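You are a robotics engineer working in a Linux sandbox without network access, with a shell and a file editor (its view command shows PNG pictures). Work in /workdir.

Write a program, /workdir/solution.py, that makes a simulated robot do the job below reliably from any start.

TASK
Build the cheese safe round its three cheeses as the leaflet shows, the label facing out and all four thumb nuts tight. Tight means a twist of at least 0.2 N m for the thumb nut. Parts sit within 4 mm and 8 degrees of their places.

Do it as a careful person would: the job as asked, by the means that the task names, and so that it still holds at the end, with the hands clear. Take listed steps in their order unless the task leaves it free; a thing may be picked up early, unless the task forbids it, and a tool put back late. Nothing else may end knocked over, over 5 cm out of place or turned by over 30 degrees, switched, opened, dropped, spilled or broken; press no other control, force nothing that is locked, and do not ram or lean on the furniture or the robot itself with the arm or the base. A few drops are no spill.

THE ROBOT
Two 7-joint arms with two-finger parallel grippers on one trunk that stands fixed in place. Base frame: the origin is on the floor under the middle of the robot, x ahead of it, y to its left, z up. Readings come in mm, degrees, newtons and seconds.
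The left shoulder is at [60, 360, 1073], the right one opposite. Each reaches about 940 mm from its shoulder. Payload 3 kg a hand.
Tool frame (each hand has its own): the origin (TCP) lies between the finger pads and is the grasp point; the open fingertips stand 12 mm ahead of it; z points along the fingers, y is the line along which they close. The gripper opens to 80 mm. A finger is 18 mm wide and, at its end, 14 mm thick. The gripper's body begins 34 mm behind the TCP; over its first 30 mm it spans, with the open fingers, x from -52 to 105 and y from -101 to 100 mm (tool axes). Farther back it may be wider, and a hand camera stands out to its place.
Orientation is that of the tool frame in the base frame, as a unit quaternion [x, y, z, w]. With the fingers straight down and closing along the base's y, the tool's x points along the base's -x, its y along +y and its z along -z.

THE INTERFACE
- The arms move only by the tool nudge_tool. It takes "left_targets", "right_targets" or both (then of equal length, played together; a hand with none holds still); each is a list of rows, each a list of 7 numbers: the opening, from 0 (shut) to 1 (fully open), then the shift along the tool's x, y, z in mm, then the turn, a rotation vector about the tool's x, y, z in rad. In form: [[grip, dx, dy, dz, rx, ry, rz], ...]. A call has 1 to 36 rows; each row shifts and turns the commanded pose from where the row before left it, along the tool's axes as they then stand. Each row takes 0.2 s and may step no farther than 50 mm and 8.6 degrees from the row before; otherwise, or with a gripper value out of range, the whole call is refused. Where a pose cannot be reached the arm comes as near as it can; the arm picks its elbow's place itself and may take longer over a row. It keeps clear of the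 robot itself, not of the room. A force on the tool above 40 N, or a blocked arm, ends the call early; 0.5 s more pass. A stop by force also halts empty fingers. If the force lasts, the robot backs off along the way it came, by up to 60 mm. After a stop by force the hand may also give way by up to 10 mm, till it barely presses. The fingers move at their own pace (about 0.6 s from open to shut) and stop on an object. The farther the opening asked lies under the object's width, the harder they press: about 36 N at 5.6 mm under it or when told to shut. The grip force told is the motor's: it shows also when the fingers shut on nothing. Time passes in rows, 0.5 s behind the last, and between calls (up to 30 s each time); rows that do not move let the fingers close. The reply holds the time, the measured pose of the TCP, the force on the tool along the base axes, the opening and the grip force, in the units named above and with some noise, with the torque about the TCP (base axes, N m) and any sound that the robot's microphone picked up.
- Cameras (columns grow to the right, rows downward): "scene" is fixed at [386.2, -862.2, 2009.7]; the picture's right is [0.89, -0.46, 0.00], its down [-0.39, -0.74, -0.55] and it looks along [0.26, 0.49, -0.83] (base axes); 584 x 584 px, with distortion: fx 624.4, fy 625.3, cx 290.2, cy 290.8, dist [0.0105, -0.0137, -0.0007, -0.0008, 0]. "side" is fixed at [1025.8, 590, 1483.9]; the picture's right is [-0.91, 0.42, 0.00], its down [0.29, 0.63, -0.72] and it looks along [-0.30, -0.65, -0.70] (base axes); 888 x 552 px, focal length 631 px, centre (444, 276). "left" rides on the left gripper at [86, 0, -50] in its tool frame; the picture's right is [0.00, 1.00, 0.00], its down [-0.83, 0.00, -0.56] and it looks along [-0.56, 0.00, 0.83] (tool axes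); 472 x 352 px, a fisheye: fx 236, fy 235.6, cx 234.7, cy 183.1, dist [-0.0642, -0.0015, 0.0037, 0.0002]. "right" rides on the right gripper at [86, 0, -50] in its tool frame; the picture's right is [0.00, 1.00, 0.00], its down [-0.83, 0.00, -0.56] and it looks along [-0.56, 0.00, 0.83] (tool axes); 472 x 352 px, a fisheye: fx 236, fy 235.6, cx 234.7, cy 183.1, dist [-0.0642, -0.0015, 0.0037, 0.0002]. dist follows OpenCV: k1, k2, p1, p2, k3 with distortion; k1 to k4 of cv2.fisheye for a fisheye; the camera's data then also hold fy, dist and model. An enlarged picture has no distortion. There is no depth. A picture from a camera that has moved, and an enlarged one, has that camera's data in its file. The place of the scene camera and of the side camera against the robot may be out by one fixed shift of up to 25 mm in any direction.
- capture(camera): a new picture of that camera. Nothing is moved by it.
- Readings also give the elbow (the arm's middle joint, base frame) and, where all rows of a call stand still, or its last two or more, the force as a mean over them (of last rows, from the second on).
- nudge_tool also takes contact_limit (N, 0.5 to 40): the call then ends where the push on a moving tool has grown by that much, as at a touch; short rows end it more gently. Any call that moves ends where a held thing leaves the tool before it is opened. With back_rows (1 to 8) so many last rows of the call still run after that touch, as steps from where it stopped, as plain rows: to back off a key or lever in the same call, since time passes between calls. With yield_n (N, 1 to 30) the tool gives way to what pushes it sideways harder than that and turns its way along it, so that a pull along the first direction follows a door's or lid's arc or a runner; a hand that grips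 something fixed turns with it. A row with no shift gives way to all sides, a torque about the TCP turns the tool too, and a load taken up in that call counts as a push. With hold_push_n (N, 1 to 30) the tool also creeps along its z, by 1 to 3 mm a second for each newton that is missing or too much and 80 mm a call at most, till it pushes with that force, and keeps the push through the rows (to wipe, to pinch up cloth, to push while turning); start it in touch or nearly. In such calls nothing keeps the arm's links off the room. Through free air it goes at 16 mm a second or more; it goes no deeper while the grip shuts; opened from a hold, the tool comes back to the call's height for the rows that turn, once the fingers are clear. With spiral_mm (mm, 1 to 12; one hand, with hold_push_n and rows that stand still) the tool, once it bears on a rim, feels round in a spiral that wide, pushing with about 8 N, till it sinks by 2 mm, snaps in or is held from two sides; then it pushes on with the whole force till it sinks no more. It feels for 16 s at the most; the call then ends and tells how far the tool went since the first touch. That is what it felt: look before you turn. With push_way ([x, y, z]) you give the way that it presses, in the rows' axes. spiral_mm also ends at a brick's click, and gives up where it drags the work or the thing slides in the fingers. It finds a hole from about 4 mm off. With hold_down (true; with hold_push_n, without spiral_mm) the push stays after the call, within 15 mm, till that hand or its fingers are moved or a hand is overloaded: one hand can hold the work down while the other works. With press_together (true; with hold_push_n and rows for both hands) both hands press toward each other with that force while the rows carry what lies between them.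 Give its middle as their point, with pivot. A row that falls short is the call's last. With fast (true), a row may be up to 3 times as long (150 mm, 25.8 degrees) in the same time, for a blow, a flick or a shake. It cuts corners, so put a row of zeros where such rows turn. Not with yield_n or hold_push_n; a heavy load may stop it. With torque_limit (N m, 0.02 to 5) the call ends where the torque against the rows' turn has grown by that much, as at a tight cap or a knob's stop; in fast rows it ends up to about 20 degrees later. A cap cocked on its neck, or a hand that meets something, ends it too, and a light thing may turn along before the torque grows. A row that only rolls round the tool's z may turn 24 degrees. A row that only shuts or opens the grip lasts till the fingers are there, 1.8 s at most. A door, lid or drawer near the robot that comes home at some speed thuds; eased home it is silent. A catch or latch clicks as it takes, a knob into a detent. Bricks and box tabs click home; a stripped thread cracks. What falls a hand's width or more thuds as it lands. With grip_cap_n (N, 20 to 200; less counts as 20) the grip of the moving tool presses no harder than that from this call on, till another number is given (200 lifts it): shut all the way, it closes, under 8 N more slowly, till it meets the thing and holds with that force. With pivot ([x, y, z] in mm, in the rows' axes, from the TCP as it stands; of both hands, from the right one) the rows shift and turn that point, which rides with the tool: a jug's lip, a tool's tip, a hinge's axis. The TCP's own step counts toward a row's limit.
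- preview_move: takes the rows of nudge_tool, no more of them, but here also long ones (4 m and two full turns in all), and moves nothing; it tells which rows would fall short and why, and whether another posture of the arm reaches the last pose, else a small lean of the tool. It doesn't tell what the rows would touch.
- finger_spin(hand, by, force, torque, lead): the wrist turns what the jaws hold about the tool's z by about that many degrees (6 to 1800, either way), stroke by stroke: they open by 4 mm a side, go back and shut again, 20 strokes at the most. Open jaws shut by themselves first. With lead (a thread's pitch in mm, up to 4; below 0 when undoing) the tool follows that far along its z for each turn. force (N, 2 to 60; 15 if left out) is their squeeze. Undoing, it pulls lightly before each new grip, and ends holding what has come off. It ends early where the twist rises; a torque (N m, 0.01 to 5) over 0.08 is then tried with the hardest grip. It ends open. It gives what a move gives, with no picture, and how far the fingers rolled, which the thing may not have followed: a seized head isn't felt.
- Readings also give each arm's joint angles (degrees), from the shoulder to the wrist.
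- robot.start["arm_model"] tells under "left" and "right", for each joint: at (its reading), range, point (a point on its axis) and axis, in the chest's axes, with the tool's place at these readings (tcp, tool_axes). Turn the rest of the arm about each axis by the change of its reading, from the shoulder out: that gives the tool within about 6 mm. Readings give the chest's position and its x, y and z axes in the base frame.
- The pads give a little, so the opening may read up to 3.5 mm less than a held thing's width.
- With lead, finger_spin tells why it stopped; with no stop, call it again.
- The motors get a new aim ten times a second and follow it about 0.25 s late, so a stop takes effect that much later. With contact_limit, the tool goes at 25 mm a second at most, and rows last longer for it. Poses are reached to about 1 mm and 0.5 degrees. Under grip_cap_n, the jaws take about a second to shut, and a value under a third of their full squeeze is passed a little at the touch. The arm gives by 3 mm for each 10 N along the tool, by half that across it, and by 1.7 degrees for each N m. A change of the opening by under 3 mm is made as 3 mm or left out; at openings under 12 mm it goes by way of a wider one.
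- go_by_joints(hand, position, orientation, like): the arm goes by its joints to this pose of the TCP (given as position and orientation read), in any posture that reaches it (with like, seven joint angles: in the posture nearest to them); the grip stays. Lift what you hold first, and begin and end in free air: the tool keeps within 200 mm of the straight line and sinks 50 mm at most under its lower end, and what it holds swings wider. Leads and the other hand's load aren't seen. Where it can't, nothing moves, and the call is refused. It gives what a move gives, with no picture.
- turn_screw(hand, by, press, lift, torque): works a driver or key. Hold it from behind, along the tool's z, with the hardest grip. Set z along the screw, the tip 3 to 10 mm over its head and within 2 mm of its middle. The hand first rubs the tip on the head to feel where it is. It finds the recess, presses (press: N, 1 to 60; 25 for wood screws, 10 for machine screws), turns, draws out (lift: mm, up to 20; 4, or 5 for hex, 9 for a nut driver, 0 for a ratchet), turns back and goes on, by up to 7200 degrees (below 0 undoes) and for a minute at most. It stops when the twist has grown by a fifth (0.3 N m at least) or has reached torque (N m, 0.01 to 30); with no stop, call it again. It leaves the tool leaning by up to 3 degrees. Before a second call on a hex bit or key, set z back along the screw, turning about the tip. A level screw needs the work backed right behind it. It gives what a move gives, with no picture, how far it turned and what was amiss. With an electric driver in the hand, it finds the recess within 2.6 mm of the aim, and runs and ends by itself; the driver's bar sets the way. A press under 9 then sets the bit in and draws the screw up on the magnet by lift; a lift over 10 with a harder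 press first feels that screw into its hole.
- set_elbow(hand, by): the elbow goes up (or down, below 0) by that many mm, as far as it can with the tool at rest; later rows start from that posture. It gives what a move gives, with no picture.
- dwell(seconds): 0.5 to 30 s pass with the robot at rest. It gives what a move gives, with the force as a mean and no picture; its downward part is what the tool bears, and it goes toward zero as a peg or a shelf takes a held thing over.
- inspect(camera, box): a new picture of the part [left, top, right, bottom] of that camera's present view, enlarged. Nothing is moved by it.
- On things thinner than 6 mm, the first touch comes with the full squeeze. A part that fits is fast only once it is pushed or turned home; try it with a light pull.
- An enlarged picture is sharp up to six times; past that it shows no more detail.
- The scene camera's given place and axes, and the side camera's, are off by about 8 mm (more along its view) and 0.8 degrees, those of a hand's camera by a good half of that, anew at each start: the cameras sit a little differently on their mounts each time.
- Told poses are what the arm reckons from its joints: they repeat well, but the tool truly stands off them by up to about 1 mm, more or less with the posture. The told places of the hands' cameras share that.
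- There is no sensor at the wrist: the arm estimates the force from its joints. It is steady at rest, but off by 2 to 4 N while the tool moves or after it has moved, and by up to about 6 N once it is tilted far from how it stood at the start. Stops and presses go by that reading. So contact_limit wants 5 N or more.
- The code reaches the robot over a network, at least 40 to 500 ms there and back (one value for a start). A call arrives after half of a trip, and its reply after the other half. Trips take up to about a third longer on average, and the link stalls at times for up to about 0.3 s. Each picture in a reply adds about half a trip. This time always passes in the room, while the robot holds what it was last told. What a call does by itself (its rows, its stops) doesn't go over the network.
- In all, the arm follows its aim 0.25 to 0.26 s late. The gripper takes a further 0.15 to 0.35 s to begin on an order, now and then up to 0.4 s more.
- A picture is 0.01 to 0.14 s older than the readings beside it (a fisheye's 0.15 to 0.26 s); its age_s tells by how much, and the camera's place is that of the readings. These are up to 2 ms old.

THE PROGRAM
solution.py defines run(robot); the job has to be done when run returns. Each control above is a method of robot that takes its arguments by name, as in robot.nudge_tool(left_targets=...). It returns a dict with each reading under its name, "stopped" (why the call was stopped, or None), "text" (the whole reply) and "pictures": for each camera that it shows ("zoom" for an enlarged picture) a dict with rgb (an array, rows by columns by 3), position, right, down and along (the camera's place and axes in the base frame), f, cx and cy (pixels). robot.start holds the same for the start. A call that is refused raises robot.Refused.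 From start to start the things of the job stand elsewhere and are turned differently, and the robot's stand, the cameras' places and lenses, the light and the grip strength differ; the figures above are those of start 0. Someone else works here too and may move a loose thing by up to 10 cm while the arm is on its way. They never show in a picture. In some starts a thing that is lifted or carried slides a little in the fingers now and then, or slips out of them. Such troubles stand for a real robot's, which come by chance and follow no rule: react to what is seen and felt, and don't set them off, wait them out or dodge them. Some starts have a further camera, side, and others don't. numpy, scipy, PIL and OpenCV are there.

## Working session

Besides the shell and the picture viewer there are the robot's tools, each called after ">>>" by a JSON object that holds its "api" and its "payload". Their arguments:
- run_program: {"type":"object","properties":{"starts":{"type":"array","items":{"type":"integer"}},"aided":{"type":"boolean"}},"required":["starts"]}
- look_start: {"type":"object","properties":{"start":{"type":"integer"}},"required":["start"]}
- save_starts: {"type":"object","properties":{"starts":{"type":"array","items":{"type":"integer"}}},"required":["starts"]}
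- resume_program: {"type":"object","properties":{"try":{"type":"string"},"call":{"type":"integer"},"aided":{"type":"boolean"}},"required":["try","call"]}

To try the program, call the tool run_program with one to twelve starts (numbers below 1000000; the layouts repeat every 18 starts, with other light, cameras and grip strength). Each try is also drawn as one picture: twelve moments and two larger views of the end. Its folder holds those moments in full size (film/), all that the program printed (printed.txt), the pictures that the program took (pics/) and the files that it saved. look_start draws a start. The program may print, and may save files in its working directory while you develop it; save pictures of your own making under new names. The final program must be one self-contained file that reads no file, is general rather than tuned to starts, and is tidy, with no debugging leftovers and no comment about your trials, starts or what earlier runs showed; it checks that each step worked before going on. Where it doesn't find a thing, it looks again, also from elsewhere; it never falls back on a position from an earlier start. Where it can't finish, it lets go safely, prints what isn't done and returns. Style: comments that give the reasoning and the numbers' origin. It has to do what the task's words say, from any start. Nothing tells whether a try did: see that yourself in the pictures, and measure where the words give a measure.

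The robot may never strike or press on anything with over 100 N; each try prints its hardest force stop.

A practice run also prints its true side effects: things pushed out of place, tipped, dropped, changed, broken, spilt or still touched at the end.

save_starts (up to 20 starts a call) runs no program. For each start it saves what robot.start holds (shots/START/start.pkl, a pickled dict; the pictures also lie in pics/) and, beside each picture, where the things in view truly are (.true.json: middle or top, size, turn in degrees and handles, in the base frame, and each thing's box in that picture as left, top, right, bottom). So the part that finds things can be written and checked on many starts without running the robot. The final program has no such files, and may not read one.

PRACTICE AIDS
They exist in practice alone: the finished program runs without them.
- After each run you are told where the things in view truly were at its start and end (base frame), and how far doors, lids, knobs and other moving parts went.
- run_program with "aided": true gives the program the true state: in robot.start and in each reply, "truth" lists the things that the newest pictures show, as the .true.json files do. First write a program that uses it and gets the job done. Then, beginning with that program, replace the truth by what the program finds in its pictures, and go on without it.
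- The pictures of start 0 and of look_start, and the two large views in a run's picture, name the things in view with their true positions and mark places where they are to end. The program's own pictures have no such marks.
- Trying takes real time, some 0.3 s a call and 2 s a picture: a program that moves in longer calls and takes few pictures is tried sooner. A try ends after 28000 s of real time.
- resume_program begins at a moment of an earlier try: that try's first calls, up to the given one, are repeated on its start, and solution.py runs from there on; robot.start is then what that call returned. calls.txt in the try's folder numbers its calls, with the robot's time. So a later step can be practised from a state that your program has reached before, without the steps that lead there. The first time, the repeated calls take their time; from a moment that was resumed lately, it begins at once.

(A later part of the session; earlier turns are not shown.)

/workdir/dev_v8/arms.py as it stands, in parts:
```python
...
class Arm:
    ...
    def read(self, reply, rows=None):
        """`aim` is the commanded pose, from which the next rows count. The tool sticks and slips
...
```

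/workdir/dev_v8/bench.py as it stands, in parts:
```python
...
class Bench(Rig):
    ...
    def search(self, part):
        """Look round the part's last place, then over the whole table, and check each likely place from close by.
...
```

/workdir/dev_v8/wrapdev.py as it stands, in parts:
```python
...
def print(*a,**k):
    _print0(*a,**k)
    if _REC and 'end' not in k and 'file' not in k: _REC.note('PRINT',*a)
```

```bash
cd /workdir; for s in 71 74 75 76 77 78 79 80 81 82; do echo "-- $s"; grep -a PRINT runs/023_start$s/log.txt | cut -c1-170; done; dev/lg 023_start80 19 20 200 | grep -v 'make_out wide' | grep -v 'w33' | tail -75
```

```text
-- 71
[279 465] PRINT Starting the step again: the long panel hangs askew in the fingers.
[735 1412] PRINT A nut has come to its stop, but only 0.20 N m of its twist could be felt.
[742 1422] PRINT DONE 1422
-- 74
[457 885] PRINT Starting the step again: the fingers stopped at 0 mm, not on the nut.
[460 888] PRINT Starting the step again: the nut isn't where it was.
[652 1401] PRINT DONE 1401
-- 75
[125 201] PRINT Starting the step again: stopped in row 23 (right hand): the held thing left the tool; the commanded pose is now the measured one.
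[174 309] PRINT Starting the step again: stopped in row 20 (right hand): the held thing left the tool; the commanded pose is now the measured one.
[342 607] PRINT Starting the step again: stopped in row 8 (right hand): the held thing left the tool; the commanded pose is now the measured one.
[386 715] PRINT Starting the step again: stopped in row 16 (right hand): the held thing left the tool; the commanded pose is now the measured one.
[899 1778] PRINT DONE 1778
-- 76
[528 1092] PRINT Starting the step again: stopped in row 16 (right hand): the held thing left the tool; the commanded pose is now the measured one.
[598 1265] PRINT DONE 1265
-- 77
[42 61] PRINT Starting the step again: stopped in row 6 (right hand): the held thing left the tool; the commanded pose is now the measured one.
[64 101] PRINT Starting the step again: the fingers stopped at 0 mm, not on the rack.
[67 108] PRINT Starting the step again: the rack isn't where it was.
[159 253] PRINT Starting the step again: the post has left the fingers.
[280 486] PRINT Starting the step again: stopped in row 2 (right hand): the held thing left the tool; the commanded pose is now the measured one.
[736 1442] PRINT DONE 1442
-- 78
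[604 1118] PRINT DONE 1118
-- 79
[102 139] PRINT Starting the step again: stopped in row 7 (right hand): the held thing left the tool; the commanded pose is now the measured one.
[123 176] PRINT Starting the step again: the washed cheese has left the fingers.
[159 239] PRINT Starting the step again: stopped in row 5 (right hand): the held thing left the tool; the commanded pose is now the measured one.
[630 1208] PRINT DONE 1208
-- 80
[560 1158] PRINT Starting the step again: the nut doesn't sit right.
[613 1300] PRINT Starting the step again: the nut doesn't sit right.
[690 1544] PRINT DONE 1544
-- 81
[300 517] PRINT Starting the step again: the short panel hangs askew in the fingers.
[634 1266] PRINT DONE 1266
-- 82
[40 64] PRINT Starting the step again: stopped in row 7 (right hand): the held thing left the tool; the commanded pose is now the measured one.
[135 225] PRINT Starting the step again: stopped in row 22 (right hand): the held thing left the tool; the commanded pose is now the measured one.
[192 360] PRINT Starting the step again: the post has left the fingers.
[272 523] PRINT Starting the step again: stopped in row 2 (right hand): the held thing left the tool; the commanded pose is now the measured one.
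[297 589] PRINT Starting the step again: stopped in row 8 (right hand): the held thing left the tool; the commanded pose is now the measured one.
[521 956] PRINT Starting the step again: the short panel doesn't find its grooves.
[643 1158] PRINT Starting the step again: the roof has left the fingers.
[873 1743] PRINT DONE 1743
[569 1182] play r15 [ 601.1 -553.6 909.4 345.52 0.08 0.24] w24.1 g17.4 F[0. 1.4 0.6] {'grip_cap_n': 32} 
[570 1185] play r15 [ 599.6 -553.4 909.1 65.25 0.12 0.19] w24.1 g17.2 F[-7.2 1.2 1.9] 
[571 1191] play r15 [ 600.7 -553.7 909.4 345.41 0.21 0.14] w24.1 g17.0 F[-0.4 0.6 1.4] {'grip_cap_n': 32} 
[572 1195] play r15 [ 599.7 -553.4 908.4 65.09 -0.07 0.32] w24.1 g17.3 F[-5.2 1.3 1.1] 
[573 1201] play r15 [ 600.7 -553.5 909.3 345.18 -0.21 -0.14] w24.1 g16.9 F[-4.1 2. 1.3] {'grip_cap_n': 32} 
[574 1206] play r15 [ 599.9 -553.8 908.5 65.19 0.03 0.25] w24.1 g17.1 F[-4.7 1.3 1.3] 
[575 1211] play r15 [ 600.7 -553.7 908.6 345.07 -0.2 -0.26] w24.1 g17.1 F[0.1 0.8 1.4] {'grip_cap_n': 32} 
[576 1215] play r15 [ 599.8 -553.5 908.6 65.25 -0.25 0.03] w24.1 g16.8 F[-3.4 0.7 1.3] 
[577 1221] play r15 [ 601. -553.8 909.5 345.18 -0. 0. ] w24.1 g16.6 F[-1.1 -1.5 0.9] {'grip_cap_n': 32} 
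[578 1225] play r15 [ 599.6 -553.3 909.3 65.35 -0.03 0.16] w24.1 g15.3 F[-5.9 -0.5 2.5] 
[579 1231] play r15 [ 600.6 -553.5 909.4 345.52 -0.21 -0.14] w24.1 g17.2 F[-2.9 1.2 1.6] {'grip_cap_n': 32} 
[580 1235] play r15 [ 600. -553. 908.9 65.51 -0.13 0.22] w24.1 g16.6 F[-3.2 0.3 1.5] 
[581 1241] play r15 [ 600.8 -554. 909.3 345.29 0.21 0.14] w24.1 g17.7 F[ 0.1 -2. 0.3] {'grip_cap_n': 32} 
[582 1244] play r15 [ 599.7 -553.2 908.9 65.35 0.35 -0.09] w24.1 g16.9 F[-3.6 0.5 -0.6] 
[583 1249] play r15 [ 601. -554. 910.1 345.41 -0.18 -0.37] w24.1 g28.8 F[-0.5 0.3 0.6] {'grip_cap_n': 32} 
[584 1256] play r27 [ 599.6 -553.1 909. 65.5 -0.1 0.06] w23.8 g29.1 F[-5. 1.3 1.1] 
[585 1261] play r15 [ 600.8 -553.7 908.9 345.41 -0.03 0.23] w24.1 g28.7 F[-1.9 1.1 1.9] {'grip_cap_n': 32} 
[586 1263] play r6 [ 601.1 -553.9 908.8 339.49 0.11 0.02] w23.8 g29.0 F[-0.2 -2.5 0.7] 
[587 1264] play r1 [ 601.3 -553.4 909. 339.38 0.11 0.02] w32.6 g0.0 F[0.2 0. 0.7] 
[588 1266] play r1 [ 601. -553.9 908.9 339.27 -0. 0. ] w23.8 g29.2 F[-1.1 -0.9 1. ] {'grip_cap_n': 32} 
[589 1268] play r6 [ 601.5 -554.3 908.9 333.76 0.14 -0.09] w23.8 g29.0 F[-1.6 -2.8 1.7] 
[591 1270] play r1 [ 601.3 -553.6 909. 333.29 0.14 -0.09] w23.8 g29.3 F[-0.8 -0.9 1.4] {'grip_cap_n': 32} 
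[592 1272] play r6 [ 601.3 -553.9 908.8 327.59 -0.06 0.22] w24.1 g29.7 F[-0.2 -0.5 0.4] 
[594 1276] play r1 [ 601.2 -553.5 908.9 327.59 -0.03 0.11] w24.1 g29.7 F[-0.6 0.2 -0.2] {'grip_cap_n': 32} 
[595 1278] play r6 [ 600.9 -553.6 908.9 321.36 -0.04 0.11] w24.5 g28.7 F[-1. -0.3 0.4] 
[597 1281] play r1 [ 600.9 -553.6 908.9 321.36 -0.04 0.11] w24.5 g29.5 F[-0.8 0. 0.3] {'grip_cap_n': 32} 
[598 1283] play r6 [ 600.8 -553.8 908.9 315.44 -0. 0. ] w24.1 g29.0 F[0.2 0.1 0.8] 
[600 1285] play r1 [ 600.6 -553.5 908.9 315.33 -0. 0. ] w24.1 g29.5 F[-1.7 -0.6 0.6] {'grip_cap_n': 32} 
[601 1287] play r6 [ 600.5 -553.7 908.9 309.43 0.1 0.05] w23.8 g28.7 F[-1.1 0. -0.1] 
[602 1289] play r1 [ 600.5 -553.6 908.9 309.43 0.15 -0.05] w32.6 g0.0 F[-0.7 0.2 -0.2] 
[603 1290] play r1 [ 600.5 -553.7 908.9 309.43 0.15 -0.05] w23.8 g28.5 F[-0.4 0.7 -0.2] {'grip_cap_n': 32} 
[604 1292] play r6 [ 600.4 -553.7 908.8 303.54 0.01 -0.26] w23.8 g29.0 F[-2.2 -1. 2.4] 
[606 1295] play r1 [ 600.6 -553.1 909.1 303.38 0.09 0.31] w37.7 g0.1 F[0.9 0.8 1.6] 
[607 1296] play r2 [ 601.4 -553.6 954.8 303.38 0.25 0.26] w37.7 g0.2 F[-0.1 0.6 -1. ] 
[608 1296] fit roof sup 0.79 d [ 2.9 -0.9 0.34 0. 0.18 -0.33] at [ 671.45 -461.64 884.34 -90.2 0.18]
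[609 1296] fit nut sup 0.92 d [-3.63 -1.31 0.13 0. 0. -0. ] at [ 599.84 -552.32 894.47 -90.2 0. ]
[610 1296] fit roof sup 0.75 d [ 0.54 0.01 0.33 0.01 0.16 -0.04] at [ 671.47 -461.74 884.33 -90.24 0.16]
[611 1300] play r8 [ 601.1 -552.9 1064.2 253.49 -0.21 0.3 ] w37.7 g0.1 F[ 0.2 0.6 -0.1] 
[612 1300] fit nut sup 0.97 d [-3.53 -1.43 0.02 -0. -0. -0. ] at [ 599.68 -552.52 894.35 -90.24 0. ]
[613 1300] fit roof sup 0.99 d [-3.27 -0.38 0.07 0.01 -0.04 -0.1 ] at [ 671.11 -458.08 884.07 -90.34 0.04]
[613 1300] PRINT Starting the step again: the nut doesn't sit right.
[614 1302] play l2 [ 641.5 471.2 1019.1 179.77 0.23 0.12] w19.4 g0.0 F[-1.7 -0.9 -0.4] r2 [ 601.1 -553. 1064. 253.49 -0.21 0.3 ] w37.7 g0.1 F[0.3 0.6 0.2] 
[615 1304] play r7 [ 600.1 -552.7 954.1 209.66 0.05 -0.25] w37.7 g0.0 F[-0.2 0.9 0.4] 
[616 1304] fit nut sup 0.96 d [-0.18 -0.23 0.19 0. -0. 0. ] at [ 599.45 -552.34 894.54 -90.24 0. ]
[617 1306] play r1 [ 598.8 -552.7 929.4 209.8 -0.06 -0.22] w37.7 g0.0 F[-0.1 0.7 0.4] 
[618 1307] play r5 [ 599.4 -552.9 909.1 209.8 0.28 0.16] w37.7 g0.1 F[-0.6 1.2 0.3] CL7 
[619 1309] play r1 [ 599.3 -552.8 909.2 209.8 0.28 0.16] w24.1 g28.9 F[-1.2 1.4 0.2] 
[620 1313] play r9 [ 599.4 -552.4 910.1 345.05 0.26 -0.2 ] w24.1 g17.6 F[ 0.2 0.9 -0.4] {'grip_cap_n': 32} 
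[621 1317] play r15 [ 599.4 -552.1 909.3 65.5 -0.16 -0.03] w23.8 g16.1 F[-0.7 0.1 0.6] 
[622 1322] play r15 [ 599.4 -552.5 909.1 344.94 -0.11 -0.02] w24.5 g16.9 F[-0.3 -0.5 0.3] {'grip_cap_n': 32} 
[623 1326] play r15 [ 599.2 -552. 909.1 65.19 0.16 0.03] w24.1 g16.4 F[-2.1 0.8 1.7] 
[624 1332] play r15 [ 599.2 -552.9 908.7 345.41 0.01 -0.11] w24.5 g17.0 F[-1.2 0.6 -0.7] {'grip_cap_n': 32} 
[625 1335] play r15 [ 598.3 -552.5 909.1 65.5 -0.16 -0.03] w23.8 g16.1 F[-5.1 -0.7 -0.3] 
[626 1341] play r15 [ 599.2 -553. 909.6 345.52 0.01 -0.11] w24.1 g17.8 F[1.2 0.7 0.1] {'grip_cap_n': 32} 
[627 1345] play r15 [ 598.2 -552.9 909. 65.6 0.06 0.1 ] w24.1 g15.4 F[-7. 0.9 2.4] 
[628 1351] play r15 [ 599.6 -553.2 909.5 345.07 0.08 0.24] w24.5 g17.1 F[-0.6 0.3 1.6] {'grip_cap_n': 32} 
[629 1355] play r15 [ 598.4 -553.1 908.7 65.41 -0.1 0.06] w24.1 g15.5 F[-5.6 1.1 2.7] 
[630 1362] play r15 [ 599.4 -553. 908.9 345.52 0.24 -0.08] w24.5 g16.8 F[-0.4 -0.9 0. ] {'grip_cap_n': 32} 
[631 1366] play r15 [ 598. -552.6 908.2 65.25 -0.13 0.22] w23.8 g17.2 F[-6.6 1.8 2.1] 
[632 1372] play r15 [ 599.2 -552.9 908.5 345.18 -0.36 0.07] w24.5 g17.7 F[-0.5 0.5 0.7] {'grip_cap_n': 32} 
[633 1376] play r15 [ 598.4 -552.8 908.4 65.25 -0.03 0.16] w23.8 g16.5 F[-4.2 0.2 1.1] 
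[634 1382] play r15 [ 599.5 -553. 908.8 345.41 0.08 0.24] w24.5 g17.3 F[-0.6 -1.6 0.2] {'grip_cap_n': 32} 
[635 1385] play r15 [ 598.2 -552.8 908.7 65.25 0.06 0.1 ] w23.8 g15.8 F[-6.5 0.1 0.6] 
[636 1391] play r15 [ 599.1 -553.2 909.1 345.52 0.14 -0.21] w24.1 g28.5 F[-3. -2.2 0.2] {'grip_cap_n': 32} 
[637 1397] play r27 [ 598.6 -552.3 908.8 65.35 -0.35 0.09] w23.8 g29.1 F[-4.2 1.2 2.2] 
[638 1402] play r15 [ 599.7 -553.2 909. 345.18 0.24 -0.08] w24.1 g28.8 F[-0.3 1.6 0.8] {'grip_cap_n': 32} 
[639 1404] play r6 [ 599.7 -553.3 909. 339.27 -0.09 -0.13] w23.8 g28.7 F[-1.4 -2.2 0.5] 
[640 1406] play r1 [ 599.7 -552.4 908.8 339.27 -0.09 -0.13] w32.6 g0.0 F[-0.5 -0.5 0.9] 
[641 1407] play r1 [ 599.4 -553. 908.9 339.02 -0.07 -0.25] w23.8 g28.7 F[-1.7 -2.4 0.6] {'grip_cap_n': 32} 
[642 1409] play r6 [ 599.6 -553.3 908.9 333.54 -0. 0. ] w23.8 g28.8 F[-1.1 -2.7 -0.4] 
[643 1410] play r1 [ 599.9 -552.1 909. 333.07 -0. 0. ] w32.6 g0.1 F[ 0.2 -1. -0.2] 
[644 1412] play r1 [ 599.9 -552.2 909. 333.07 -0. 0. ] w37.7 g0.0 F[ 0.3 -1. -0.2] 
[645 1413] play r2 [ 600. -552.5 954.9 333.07 -0. 0. ] w37.7 g0.2 F[-0.4 0.1 1.2] 
[646 1413] fit roof sup 0.83 d [ 1. -1.07 0.35 -0.04 0.12 -0.42] at [ 670.07 -459.17 884.35 -90.76 0.12]
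[647 1413] fit nut sup 0.96 d [-0.67 -0.24 0.16 -0. -0. 0. ] at [ 598.48 -552.27 894.52 -90.76 0. ]
```

```bash
cd /workdir; cat > /tmp/surv.py <<'EOF'
import glob,re,collections
acc=collections.defaultdict(list); rej=collections.defaultdict(list); seen=set()
for f in sorted(glob.glob('runs/0[12]*_start*/log.txt'),reverse=True):
    s=int(re.search(r'start(\d+)',f).group(1))
    t=open(f,errors='ignore').read()
    if '===== 0 look round' not in t or s in seen: continue
    seen.add(s)
    t=t.split('===== 1 ')[0]
    for l in t.splitlines():
        m=re.search(r'fit (.*?)\s+sup (\d\.\d\d)',l)
        if m: (acc if float(m.group(2))>0.4 else rej)[m.group(1)].append((float(m.group(2)),s))
        if 'PRINT' in l: print(f,l[:150])
print(len(seen))
for k in acc: print(k,'n',len(acc[k]),'low',sorted(acc[k])[:7],'| rej',len(rej[k]),sorted(rej[k])[-6:])
EOF
python3 /tmp/surv.py; grep -a -h -c "roof isn't where" runs/0[12]*/log.txt | sort | uniq -c; grep -a -l "roof isn't where" runs/0[12]*/log.txt
```

```text
runs/013_start1/log.txt [29 47] PRINT 
72
rack n 72 low [(0.63, 70), (0.73, 22), (0.75, 4), (0.75, 63), (0.76, 44), (0.79, 19), (0.79, 20)] | rej 0 []
slate n 72 low [(0.58, 4), (0.59, 44), (0.6, 22), (0.6, 46), (0.61, 40), (0.62, 76), (0.65, 82)] | rej 0 []
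goat cheese n 72 low [(0.72, 63), (0.77, 70), (0.78, 64), (0.79, 62), (0.8, 55), (0.82, 20), (0.83, 1)] | rej 0 []
ashed cheese n 72 low [(0.58, 61), (0.63, 76), (0.64, 22), (0.64, 25), (0.65, 42), (0.66, 39), (0.67, 73)] | rej 0 []
washed cheese n 72 low [(0.86, 73), (0.95, 60), (0.96, 3), (0.97, 1), (0.97, 2), (0.97, 11), (0.97, 49)] | rej 0 []
post n 288 low [(0.55, 2), (0.55, 42), (0.55, 59), (0.55, 74), (0.57, 38), (0.58, 23), (0.58, 79)] | rej 1 [(0.17, 73)]
nut n 298 low [(0.55, 49), (0.57, 73), (0.59, 31), (0.59, 68), (0.59, 73), (0.6, 28), (0.6, 28)] | rej 0 []
labelled panel n 72 low [(0.53, 42), (0.53, 73), (0.54, 76), (0.55, 30), (0.56, 2), (0.56, 27), (0.56, 75)] | rej 0 []
long panel n 72 low [(0.49, 2), (0.49, 47), (0.51, 73), (0.52, 62), (0.52, 74), (0.53, 28), (0.55, 38)] | rej 47 [(0.22, 61), (0.23, 33), (0.23, 67), (0.23, 79), (0.24, 43), (0.24, 49)]
rod end n 2 low [(0.93, 3), (0.97, 3)] | rej 0 []
    103 0
     10 1
runs/017_start28/log.txt
runs/017_start33/log.txt
runs/018_start42/log.txt
runs/019_start41/log.txt
runs/019_start50/log.txt
runs/021_start54/log.txt
runs/021_start55/log.txt
runs/022_start68/log.txt
runs/022_start70/log.txt
runs/023_start73/log.txt
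```

```bash
cd /workdir; for f in $(grep -a -l "roof isn't where" runs/0[12]*/log.txt); do echo $f; grep -a -B2 -A30 "roof isn't where" $f | grep -a -E 'fit roof|close roof|PRINT' | head -5 | cut -c1-170; done; grep -n "def survey" -A32 dev/builder.py | head -5; sed -n 1,60p dev/geo.py
```

```text
runs/017_start28/log.txt
[20 38]   fit roof  sup 0.12 d [-1.2  -3.32  0.03  0.    0.01 -1.86] at [ 822.49 -434.84  740.01  -99.72    0.01]
[20 38] PRINT Starting the step again: the roof isn't where it was.
[33 62]   make_out close roof sup 1.00 middle [ 880.13 -508.28  756.84] yaw 82 tilt 0 up [-0. -0.  1.]
[33 62] PRINT 
runs/017_start33/log.txt
[28 55]   fit roof  sup 0.09 d [ 0.38 -4.26 -0.18 -0.   -0.    0.09] at [ 848.86 -430.29  740.13  -86.44    0.  ]
[28 55] PRINT Starting the step again: the roof isn't where it was.
[41 80]   make_out close roof sup 0.98 middle [ 848.08 -525.3   757.04] yaw 92 tilt 0 up [-0.  0.  1.]
[43 84]   fit roof  sup 0.99 d [ 0.53 -0.07  0.05  0.    0.03  0.07] at [ 848.02 -525.85  740.09  -87.64    0.03]
[55 102]   fit roof  sup 0.94 d [-0.01  0.09 -0.12  0.   -0.13 -0.24] at [ 680.01 -690.09  739.88  179.76    0.13]
runs/018_start42/log.txt
[45 76]   fit roof  sup 0.26 d [ 0.74 -2.07  0.02 -0.   -0.01  2.21] at [ 788.26 -490.9   740.23  -89.9     0.01]
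[45 76] PRINT Starting the step again: the roof isn't where it was.
[58 99]   make_out close roof sup 0.93 middle [ 823.86 -546.76  757.13] yaw 85 tilt 0 up [-0. -0.  1.]
[60 103]   fit roof  sup 0.97 d [-0.27  0.5   0.08 -0.   -0.03  0.16] at [ 824.4  -546.54  740.21  -94.93    0.03]
[66 112] PRINT Starting the step again: stopped in row 10 (right hand): the held thing left the tool; the commanded pose is now the measured one.
runs/019_start41/log.txt
[29 56]   fit roof  sup 0.35 d [-0.21  6.66 -0.14 -0.   -0.04 -0.54] at [ 850.78 -410.99  740.45  -85.24    0.04]
[29 56] PRINT Starting the step again: the roof isn't where it was.
[42 81]   make_out close roof sup 0.99 middle [ 856.41 -474.44  757.25] yaw 95 tilt 0 up [-0.  0.  1.]
[44 90]   fit roof  sup 0.91 d [-0.16 -0.34  0.24 -0.01 -0.02 -0.08] at [ 856.04 -474.33  740.49  -85.27    0.02]
[56 110]   fit roof  sup 0.85 d [-0.12 -0.33  0.04 -0.02 -0.13  0.06] at [ 680.12 -689.67  740.04 -179.94    0.13]
runs/019_start50/log.txt
[28 50]   fit roof  sup 0.10 d [ 0.63  4.68 -0.02 -0.    0.    0.36] at [ 822.72 -414.75  740.09  -85.33    0.  ]
[28 50] PRINT Starting the step again: the roof isn't where it was.
[41 74]   make_out close roof sup 1.00 middle [ 802.85 -450.03  757.22] yaw 94 tilt 0 up [-0.  0.  1.]
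[43 82]   fit roof  sup 0.91 d [-0.46 -0.42 -0.1  -0.04 -0.08 -0.12] at [ 802.37 -449.63  740.12  -85.65    0.09]
[55 99]   fit roof  sup 0.92 d [ 1.06 -0.01  0.22 -0.01 -0.1   0.19] at [ 678.94 -689.99  740.22 -179.81    0.1 ]
runs/021_start54/log.txt
[22 50]   fit roof  sup 0.03 d [-1.31 -0.85  0.01 -0.   -0.    2.42] at [ 830.78 -440.66  739.96  -98.54    0.  ]
[22 50]   fit roof  sup 0.30 d [ -1.65 -15.66  -0.1    0.     0.01  -0.21] at [ 816.31 -437.52  739.86 -101.16    0.01]
[22 50] PRINT Starting the step again: the roof isn't where it was.
[35 79]   make_out close roof sup 1.00 middle [ 800.15 -520.79  756.92] yaw 79 tilt 0 up [-0.  0.  1.]
[37 85]   fit roof  sup 0.92 d [-0.14 -0.25 -0.27  0.02 -0.01  0.05] at [ 799.92 -520.62  739.66 -101.11    0.02]
runs/021_start55/log.txt
[30 64]   fit roof  sup 0.33 d [-1.47  1.75  0.21  0.   -0.07 -0.05] at [ 852.23 -360.47  740.17  -77.32    0.07]
[30 64]   fit roof  sup 0.36 d [ 8.81  1.74  0.23  0.   -0.08 -0.04] at [ 854.49 -370.49  740.19  -77.31    0.08]
[30 64] PRINT Starting the step again: the roof isn't where it was.
[43 89]   make_out close roof sup 0.91 middle [ 868.24 -431.34  757.17] yaw 103 tilt 0 up [-0. -0.  1.]
[45 98]   fit roof  sup 1.00 d [-0.19 -0.35 -0.21  0.05 -0.05 -0.09] at [ 867.88 -431.26  739.96  -77.41    0.07]
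runs/022_start68/log.txt
[23 52]   fit roof  sup 0.09 d [ 0.65  1.99 -0.02 -0.02 -0.   -0.15] at [ 820.49 -413.91  739.73  -85.82    0.02]
[23 52]   fit roof  sup 0.48 d [-20.42 -14.01  -0.07  -0.     0.07  -1.57] at [ 802.94 -394.1   739.69  -87.24    0.07]
[23 52] PRINT Starting the step again: the roof isn't where it was.
[36 81]   make_out close roof sup 0.99 middle [ 805.15 -440.5   756.9 ] yaw 93 tilt 0 up [0. 0. 1.]
[38 86]   fit roof  sup 0.91 d [-0.    0.02 -0.23 -0.    0.07  0.04] at [ 805.17 -440.48  739.67  -87.21    0.07]
runs/022_start70/log.txt
[22 46]   fit roof  sup 0.08 d [ 0.47  4.26 -0.   -0.    0.    3.69] at [ 862.72 -368.78  739.87  -91.19    0.  ]
[22 46]   fit roof  sup 0.30 d [ 0.65  2.91 -0.01  0.    0.04  6.84] at [ 861.36 -368.84  739.86  -88.04    0.04]
[22 46] PRINT Starting the step again: the roof isn't where it was.
[35 73]   make_out close roof sup 0.90 middle [ 864.59 -460.13  756.78] yaw 92 tilt 0 up [-0. -0.  1.]
[37 78]   fit roof  sup 0.97 d [0.36 0.07 0.25 0.05 0.06 0.03] at [ 864.71 -460.49  740.03  -88.03    0.07]
runs/023_start73/log.txt
[22 34]   fit roof  sup 0.00 d [0. 0. 0. 0. 0. 0.] at [798.11 -55.45 743.99 -89.96   0.  ]
[22 34]   fit roof  sup 0.00 d [0. 0. 0. 0. 0. 0.] at [798.11 -55.45 743.99 -89.96   0.  ]
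[22 34] PRINT Starting the step again: the roof isn't where it was.
[35 58]   make_out close roof sup 0.40 middle [806.25 -64.71 922.91] yaw 90 tilt 0 up [0. 0. 1.]
[54 104]   make_out close roof sup 0.90 middle [ 851.99 -361.65  754.33] yaw 103 tilt 0 up [-0. -0.  1.]
293:    def survey(self):
294-        """Each new attempt looks from other places."""
295-        self.parts, views, sightings = [], [], []
296-        jog = np.array([-8, 30, 0, 10]) * (-1) ** self.surveys * ((self.surveys + 1) // 2)
297-        self.surveys += 1
"""Build the cheese safe round its three cheeses, in the order of its leaflet: base, rack, cheeses,
posts, the three plain panels, the labelled panel, roof, thumb nuts.

All fits have about 1 mm of play, and the cameras sit several times as far off their told places. So the
hand cameras are first calibrated on the base and the roof, and every part is found by fitting its edges
to enlarged pictures: where it stands, how it sits in the fingers, and where it has ended up.

The far rods lie beyond the arms' reach where the base stands at first. So the roof is laid aside and the
base is slid before the right arm, which then sets in every part; the left one passes on what lies too far.

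A step that meets with anything unexpected takes the hands off the work, searches for what has moved or
fallen, and begins again from there.
"""

from contextlib import suppress
from functools import cache, partial
from itertools import chain, islice, permutations, product

import cv2
import numpy as np
from scipy.ndimage import gaussian_filter1d
from scipy.sparse import coo_matrix
from scipy.sparse.csgraph import dijkstra
from scipy.spatial.transform import Rotation

# ----------------------------------------------------------------------------
# Poses: 4 x 4 matrices in the base frame, mm
# ----------------------------------------------------------------------------

UP = np.array([0.0, 0.0, 1.0])


def frame(position=(0, 0, 0), axes=np.eye(3)):
    pose = np.eye(4)
    pose[:3, :3], pose[:3, 3] = axes, position
    return pose


def turn(axis, degrees):
    return frame(axes=Rotation.from_euler(axis, degrees, degrees=True).as_matrix())


def shift(x=0.0, y=0.0, z=0.0):
    return frame((x, y, z))


def placed(x, y, z, yaw):
    return shift(x, y, z) @ turn("z", yaw)


def unit(vectors):
    return vectors / np.linalg.norm(vectors, axis=-1, keepdims=True)


def from_step(step):
    """The pose of a small step: three shifts, then a rotation vector."""
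    return frame(step[:3], Rotation.from_rotvec(step[3:]).as_matrix())


def to_step(pose):
```

```bash
cd /workdir; cat > /tmp/sup.py <<'EOF'
import glob,re,collections
import numpy as np
D=collections.defaultdict(list)
for f in sorted(glob.glob('runs/02[23]_start*/log.txt')+glob.glob('runs/021_start*/log.txt')):
    s=f.split('/')[1]
    if s=='023_start73': continue
    step=-1
    for l in open(f,errors='ignore'):
        m=re.search(r'===== (\d+)',l)
        if m: step=int(m.group(1))
        m=re.search(r'\] +(fit|hold) (.*?)\s+sup (\d\.\d\d)',l)
        if m and step>0:
            g=[1,2,3,4,5,5,5,8,8,8,8,12,12,12,12,16,17,17,17,17][step-1]
            D[(m.group(1),m.group(2),g)].append((float(m.group(3)),s[1:3]+'_'+s[9:],l.split()[0][1:]))
for k in sorted(D):
    v=sorted(D[k]); a=np.array([x[0] for x in v])
    print(k,len(v),'p5 %.2f med %.2f'%(np.percentile(a,5),np.median(a)),' '.join('%.2f(%s@%s)'%x for x in v[:5]))
EOF
python3 /tmp/sup.py
```

```text
('fit', 'ashed cheese', 5) 84 p5 0.67 med 0.76 0.65(21_55@129) 0.65(23_82@99) 0.67(22_62@102) 0.67(22_63@90) 0.67(23_80@88)
('fit', 'ashed cheese', 8) 8 p5 0.75 med 0.85 0.74(21_53@226) 0.76(23_75@162) 0.77(21_54@183) 0.85(21_34@226) 0.86(23_75@165)
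('fit', 'base', 2) 22 p5 0.91 med 0.94 0.89(22_62@36) 0.91(21_35@35) 0.91(22_69@35) 0.92(22_62@43) 0.92(22_69@42)
('fit', 'base', 3) 74 p5 0.74 med 0.90 0.67(21_55@69) 0.72(22_69@54) 0.73(21_35@76) 0.74(22_62@55) 0.74(23_71@54)
('fit', 'base', 4) 40 p5 0.41 med 0.86 0.26(21_55@85) 0.39(23_76@64) 0.41(21_54@77) 0.54(23_72@62) 0.54(23_78@62)
('fit', 'base', 5) 160 p5 0.79 med 0.90 0.73(22_65@84) 0.76(23_72@88) 0.77(21_57@78) 0.77(22_63@85) 0.78(22_69@113)
('fit', 'base', 8) 145 p5 0.74 med 0.86 0.69(22_64@140) 0.69(23_80@180) 0.70(22_70@190) 0.72(22_63@253) 0.72(23_76@198)
('fit', 'base', 12) 161 p5 0.64 med 0.79 0.58(22_62@359) 0.58(22_62@359) 0.58(22_70@297) 0.59(22_70@297) 0.61(22_70@364)
('fit', 'base', 16) 34 p5 0.59 med 0.78 0.55(22_70@424) 0.56(22_70@424) 0.61(22_70@466) 0.64(22_63@472) 0.65(22_62@648)
('fit', 'goat cheese', 5) 73 p5 0.97 med 1.00 0.77(21_55@125) 0.95(23_72@134) 0.96(22_61@80) 0.96(23_72@64) 0.98(21_55@87)
('fit', 'goat cheese', 8) 6 p5 0.96 med 1.00 0.96(21_34@224) 0.97(21_56@291) 1.00(21_53@224) 1.00(21_54@181) 1.00(23_75@160)
('fit', 'labelled panel', 12) 104 p5 0.59 med 0.75 0.54(23_76@366) 0.55(22_63@469) 0.56(21_55@481) 0.58(22_69@632) 0.59(21_34@494)
('fit', 'labelled panel right', 12) 38 p5 0.75 med 0.86 0.70(23_82@617) 0.72(23_75@574) 0.75(21_53@422) 0.75(22_65@364) 0.77(23_71@423)
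('fit', 'long panel', 12) 113 p5 0.63 med 0.75 0.59(22_70@273) 0.60(23_80@263) 0.61(22_62@324) 0.62(22_63@301) 0.62(22_64@259)
('fit', 'long panel right', 12) 39 p5 0.71 med 0.83 0.65(23_71@279) 0.69(23_71@266) 0.71(21_57@243) 0.71(23_79@285) 0.73(22_63@284)
('fit', 'nut', 12) 81 p5 0.83 med 0.96 0.75(21_33@490) 0.78(21_33@462) 0.78(21_33@476) 0.83(21_33@464) 0.83(21_43@431)
('fit', 'nut', 17) 303 p5 0.83 med 0.95 0.00(22_59@563) 0.01(22_66@523) 0.08(23_74@460) 0.74(22_67@718) 0.79(21_55@647)
('fit', 'post', 8) 466 p5 0.90 med 0.98 0.79(22_63@242) 0.81(22_63@260) 0.81(23_75@256) 0.82(21_52@158) 0.82(23_75@222)
('fit', 'post top', 12) 314 p5 0.95 med 1.00 0.86(22_63@384) 0.88(22_63@368) 0.88(22_63@413) 0.89(22_63@376) 0.89(22_70@325)
('fit', 'rack', 3) 76 p5 0.89 med 0.94 0.24(23_77@67) 0.85(21_55@75) 0.87(22_63@52) 0.87(22_70@67) 0.89(22_62@61)
('fit', 'rack', 4) 35 p5 0.89 med 0.94 0.88(21_55@77) 0.88(22_70@69) 0.90(21_50@55) 0.90(22_62@63) 0.90(22_63@54)
('fit', 'rod end', 17) 112 p5 1.00 med 1.00 1.00(21_50@411) 1.00(21_50@430) 1.00(21_50@450) 1.00(21_50@469) 1.00(21_53@495)
('fit', 'roof', 1) 79 p5 0.30 med 0.94 0.03(21_54@22) 0.08(22_70@22) 0.09(22_68@23) 0.30(21_54@22) 0.30(22_70@22)
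('fit', 'roof', 16) 64 p5 0.86 med 0.91 0.68(23_72@565) 0.83(22_62@664) 0.86(21_53@468) 0.86(21_54@498) 0.86(21_55@500)
('fit', 'roof', 17) 237 p5 0.74 med 0.88 0.26(22_62@691) 0.26(22_62@691) 0.65(23_80@557) 0.66(21_55@558) 0.68(22_70@616)
('fit', 'short panel', 12) 226 p5 0.62 med 0.78 0.18(22_64@440) 0.27(22_62@379) 0.39(21_54@414) 0.50(23_81@291) 0.54(23_81@346)
('fit', 'short panel right', 12) 88 p5 0.64 med 0.84 0.35(21_54@406) 0.56(23_81@355) 0.61(23_81@300) 0.62(22_63@398) 0.64(21_55@371)
('fit', 'washed cheese', 5) 73 p5 0.92 med 1.00 0.87(22_62@119) 0.88(22_69@121) 0.91(21_55@161) 0.91(23_71@123) 0.92(22_70@125)
('fit', 'washed cheese', 8) 6 p5 0.84 med 0.95 0.83(21_34@228) 0.88(21_53@228) 0.94(23_75@167) 0.96(21_54@188) 0.97(23_82@337)
('hold', 'ashed cheese', 5) 57 p5 0.88 med 0.94 0.86(21_33@112) 0.87(21_55@135) 0.87(23_71@97) 0.88(22_70@99) 0.90(21_55@141)
('hold', 'goat cheese', 5) 45 p5 0.90 med 0.95 0.84(21_55@116) 0.87(22_64@77) 0.90(21_55@119) 0.91(21_54@88) 0.91(23_79@75)
('hold', 'nut', 12) 39 p5 0.70 med 0.93 0.67(21_33@457) 0.67(22_67@406) 0.70(21_33@425) 0.75(22_67@420) 0.80(21_33@471)
('hold', 'nut', 17) 158 p5 0.76 med 0.94 0.58(22_59@527) 0.60(23_80@410) 0.68(23_78@503) 0.70(23_72@894) 0.73(21_53@670)
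('hold', 'post', 8) 225 p5 0.88 med 0.97 0.81(23_74@134) 0.84(23_74@168) 0.84(23_74@202) 0.85(22_62@272) 0.86(23_75@217)
('hold', 'rack', 3) 117 p5 0.91 med 0.97 0.48(23_81@48) 0.50(22_61@48) 0.50(22_64@48) 0.51(23_71@57) 0.88(22_70@57)
('hold', 'roof', 1) 35 p5 0.86 med 0.94 0.86(21_35@28) 0.86(21_57@27) 0.86(22_68@45) 0.87(21_58@28) 0.88(22_66@28)
('hold', 'roof', 16) 63 p5 0.73 med 0.87 0.69(22_61@404) 0.71(22_70@477) 0.72(22_63@480) 0.73(22_61@401) 0.75(21_34@505)
('hold', 'washed cheese', 5) 46 p5 0.88 med 0.94 0.86(22_62@113) 0.87(22_70@119) 0.88(23_79@126) 0.89(22_64@105) 0.90(23_74@99)
```

```bash
cd /workdir; for r in 023_start81 022_start61 022_start64 023_start71; do echo $r; dev/lg $r 3 4 180 | grep -a -E 'hold|PRINT|fit|stopped'; done; python3 - <<'EOF'
from PIL import Image
import glob
fs=[sorted(glob.glob(f'/workdir/runs/{r}/ov/{n:04d}_*.jpg'))[0] for r,n in(('023_start81',48),('022_start61',48),('023_start71',57))]
out=Image.new('RGB',(472*3,472))
for i,f in enumerate(fs): out.paste(Image.open(f),(472*i,0))
out.save('/tmp/a.png')
EOF
```

```text
023_start81
[35 51] fit rack sup 0.92 d [ 0.18 0.5 -0.09 0.06 0. -0.09] at [ 643.3 -439.09 739.94 -87.65 0.06]
[41 63] hold rack sup 0.94 d(tool) [ 0.09 -0.93 -0.7 0.02 -0.01 -0.23] at [-11.01 81.11 24.33 0.34 -0.3 -90.24]
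[42 63] fit base sup 0.96 d [ 0.96 -0.41 0.03 -0.01 -0.05 -0.04] at [ 810.1 -120.31 740.03 -98.28 0.05]
[44 66] hold rack sup 0.96 d(tool) [ 0. -0.42 -0.01 0.01 -0.1 -0.06] at [-10.97 80.69 24.3 0.42 -0.38 -90.29]
[45 66] fit base sup 0.78 d [-0.23 -0.3 0.2 -0.01 -0.02 -0.01] at [ 809.84 -120.04 740.2 -98.28 0.02]
[48 70] hold rack sup 0.48 d(tool) [-0.06 -0.11 -0.07 -0.61 -1.63 0.22] at [-12.01 80.8 23.04 1.22 -2.14 -90.06]
[50 71] hold rack sup 0.97 d(tool) [ 0.03 -0. -0.16 -0.53 -0.09 0.03] at [-11.01 80.91 23.37 0.07 -0.87 -90.26]
[53 75] hold rack sup 0.96 d(tool) [-0. 0.04 0.01 0.05 0.09 0.01] at [-10.99 80.92 23.46 0.04 -0.77 -90.26]
[56 78] fit rack sup 0.93 d [-0.08 0.46 0.35 0.03 0.16 0.04] at [ 810.3 -120.03 754.55 -98.25 0.17]
022_start61
[35 58] fit rack sup 0.92 d [ 0.56 -0.36 -0.02 0.01 0.02 0. ] at [ 643.26 -427.01 740.09 -103.1 0.02]
[41 69] hold rack sup 0.95 d(tool) [ 0.09 -0.69 -0.43 0.08 -0.13 -0.22] at [-10.76 81.31 24.85 0. 0.13 -90.23]
[42 69] fit base sup 0.95 d [ 1.07 -0.13 -0.03 0.01 0.01 -0.05] at [ 831.15 -126.27 739.97 -100.4 0.02]
[44 72] hold rack sup 0.99 d(tool) [ 0.01 0.04 -0.13 0.01 0. -0. ] at [-10.74 81.35 24.73 0.01 0.14 -90.23]
[45 72] fit base sup 0.85 d [-0.12 0.21 0.23 -0.01 -0.02 0.03] at [ 831.38 -126.19 740.23 -100.37 0.02]
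[48 76] hold rack sup 0.50 d(tool) [-0.07 -0.13 -0.09 -0.72 -1.78 0.39] at [-12.12 81.45 23.27 0.84 -1.82 -89.83]
[50 77] hold rack sup 0.93 d(tool) [ 0.12 -0.11 -0.08 -0.59 -0.38 0.03] at [-10.83 81.49 23.73 -0.16 -0.63 -90.2 ]
[53 81] hold rack sup 0.95 d(tool) [ 0.02 -0.1 0.02 0.08 0.12 -0.02] at [-10.73 81.36 23.89 -0.19 -0.47 -90.22]
[56 84] fit rack sup 0.91 d [-0.47 0.65 0.42 0.08 0.03 0.02] at [ 832.1 -125.84 754.65 -100.34 0.09]
022_start64
[35 65] fit rack sup 0.90 d [ 0.33 0.33 0.18 0.02 0.06 -0.04] at [ 629.85 -470.67 740.48 -101.5 0.06]
[41 78] hold rack sup 0.96 d(tool) [ 0.19 -0.46 -0.22 0.01 0.21 -0.16] at [-10.68 81.57 25.82 -0.04 0.06 -90.17]
[42 78] fit base sup 0.93 d [ 0.42 -0.13 0.01 -0.11 -0.05 -0.06] at [ 839.34 -111.47 740.01 -102.67 0.12]
[44 81] hold rack sup 0.97 d(tool) [ 0.07 -0.08 0.04 0.02 -0. 0.04] at [-10.67 81.47 25.89 -0.02 0.07 -90.12]
[45 81] fit base sup 0.77 d [ 0.09 0.52 0.01 -0.01 -0.05 0.07] at [ 839.83 -111.67 740.01 -102.6 0.05]
[48 86] hold rack sup 0.50 d(tool) [-0.07 -0.12 -0.09 -0.71 -1.85 0.09] at [-11.68 81.65 24.42 0.88 -1.94 -90.03]
[50 88] hold rack sup 0.93 d(tool) [ 0.03 -0.04 -0.08 -0.81 -0.32 0.06] at [-10.87 81.77 24.59 -0.4 -0.82 -90.06]
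[53 94] hold rack sup 0.93 d(tool) [ 0.01 0.03 0.01 0.07 0.02 -0.01] at [-10.84 81.77 24.71 -0.36 -0.74 -90.07]
[56 97] fit rack sup 0.90 d [-0.02 0.08 0.44 0. 0.02 0.11] at [ 839.92 -111.67 754.45 -102.49 0.02]
023_start71
[44 72] fit rack sup 0.91 d [ 0.5 0.95 0.2 0.08 0. -0.04] at [ 643.47 -438.07 740.25 -78.51 0.08]
[50 84] hold rack sup 0.95 d(tool) [ 0.32 0.01 0.54 -0.15 -0.02 -0.18] at [-10.98 82.11 25.33 -0.21 -0.02 -90.19]
[51 84] fit base sup 0.93 d [-0.3 -0.35 -0.06 -0.13 -0.06 -0.03] at [815.76 -93.62 739.94 -89.97 0.14]
[53 87] hold rack sup 0.96 d(tool) [ 0.07 0.01 -0.03 0.04 0.05 0.01] at [-10.9 82.1 25.36 -0.22 0.05 -90.17]
[54 87] fit base sup 0.74 d [-0.04 0.08 0.03 -0.02 -0.05 0.02] at [815.84 -93.58 740.03 -89.94 0.05]
[57 91] hold rack sup 0.51 d(tool) [-0.08 -0.16 -0.08 -0.48 -1.72 0.32] at [-12.18 82.09 24.24 0.76 -1.68 -89.85]
[59 92] hold rack sup 0.97 d(tool) [ 0.14 0.06 -0.11 -0.34 -0.21 0.08] at [-10.96 82.29 24.73 -0.32 -0.38 -90.1 ]
[62 96] hold rack sup 0.96 d(tool) [ 0.02 -0.13 -0.01 -0.01 -0.16 0.06] at [-11.11 82.15 24.68 -0.21 -0.51 -90.03]
[65 99] fit rack sup 0.96 d [ 0.45 0.11 0.5 -0.08 -0.07 -0.19] at [815.95 -94.03 754.53 -90.13 0.11]
```

View /tmp/a.png

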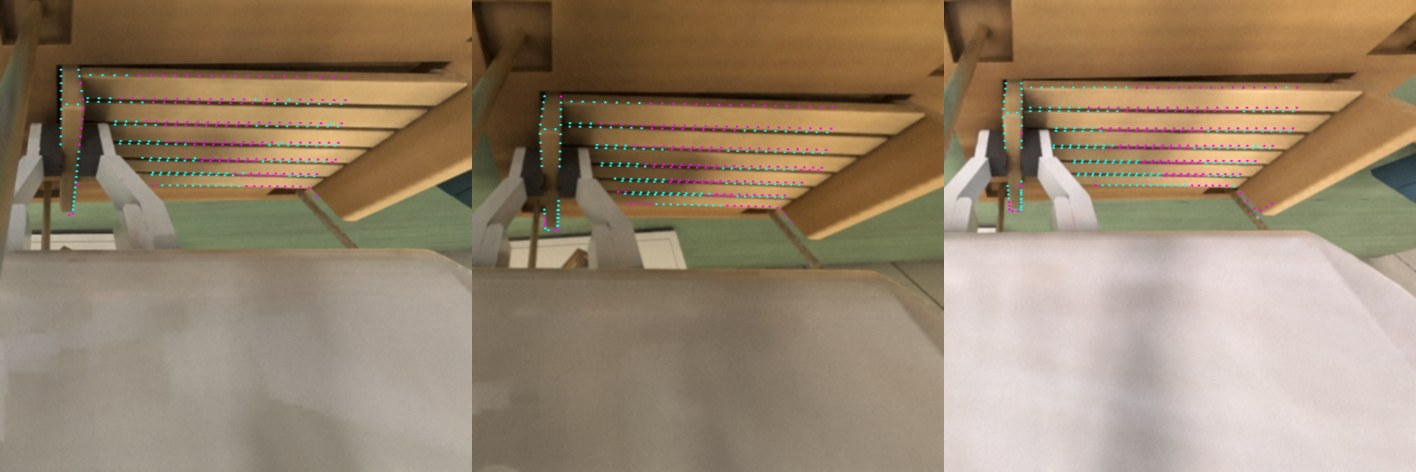

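```bash
cd /workdir; cat > /tmp/sw.py <<'EOF'
import glob,re,collections
import numpy as np
D=collections.defaultdict(list)
for f in sorted(glob.glob('runs/01[5-9]_start*/log.txt')+glob.glob('runs/02*_start*/log.txt')):
    prev=''
    for l in open(f,errors='ignore'):
        m=re.search(r'hold (rack|roof)\s+sup (\d\.\d\d) d\(tool\) \[(.*?)\]',l)
        if m and "'contact_limit': 6" in prev:
            d=np.array(m.group(3).split(),float); D[m.group(1)].append((round(float(np.linalg.norm(d[3:])),2),float(m.group(2)),f.split('/')[1]))
        if ' play ' in l or 'hold' in l: prev=l
for k in D: print(k,len(D[k]),sorted(D[k])[-22:])
EOF
python3 /tmp/sw.py
```

```text
rack 102 [(0.22, 0.99, '016_start18'), (0.23, 0.97, '019_start38'), (0.24, 0.95, '023_start74'), (0.25, 0.96, '019_start40'), (0.25, 0.97, '018_start40'), (0.25, 0.98, '018_start48'), (0.27, 0.98, '023_start78'), (0.28, 0.97, '020_start50'), (0.28, 0.97, '021_start57'), (0.28, 0.98, '017_start27'), (1.16, 0.93, '020_start33'), (1.75, 0.48, '023_start81'), (1.75, 0.5, '018_start42'), (1.75, 0.51, '018_start41'), (1.75, 0.52, '018_start40'), (1.81, 0.51, '023_start71'), (1.83, 0.46, '015_start5'), (1.96, 0.5, '022_start61'), (1.98, 0.5, '022_start64'), (2.06, 0.55, '020_start33'), (2.15, 0.52, '017_start34'), (3.83, 0.94, '018_start42')]
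roof 49 [(0.1, 0.95, '020_start51'), (0.11, 0.83, '021_start58'), (0.11, 0.83, '022_start68'), (0.11, 0.92, '020_start38'), (0.12, 0.88, '022_start60'), (0.12, 0.89, '019_start49'), (0.12, 0.9, '022_start59'), (0.13, 0.69, '022_start61'), (0.13, 0.83, '017_start26'), (0.13, 0.94, '022_start65'), (0.15, 0.84, '021_start57'), (0.16, 0.79, '020_start40'), (0.17, 0.87, '019_start30'), (0.17, 0.87, '023_start82'), (0.17, 0.88, '023_start81'), (0.18, 0.71, '022_start70'), (0.18, 0.82, '022_start69'), (0.2, 0.77, '021_start55'), (0.2, 0.78, '016_start20'), (0.21, 0.83, '023_start71'), (0.25, 0.63, '016_start25'), (0.28, 0.9, '020_start30')]
```

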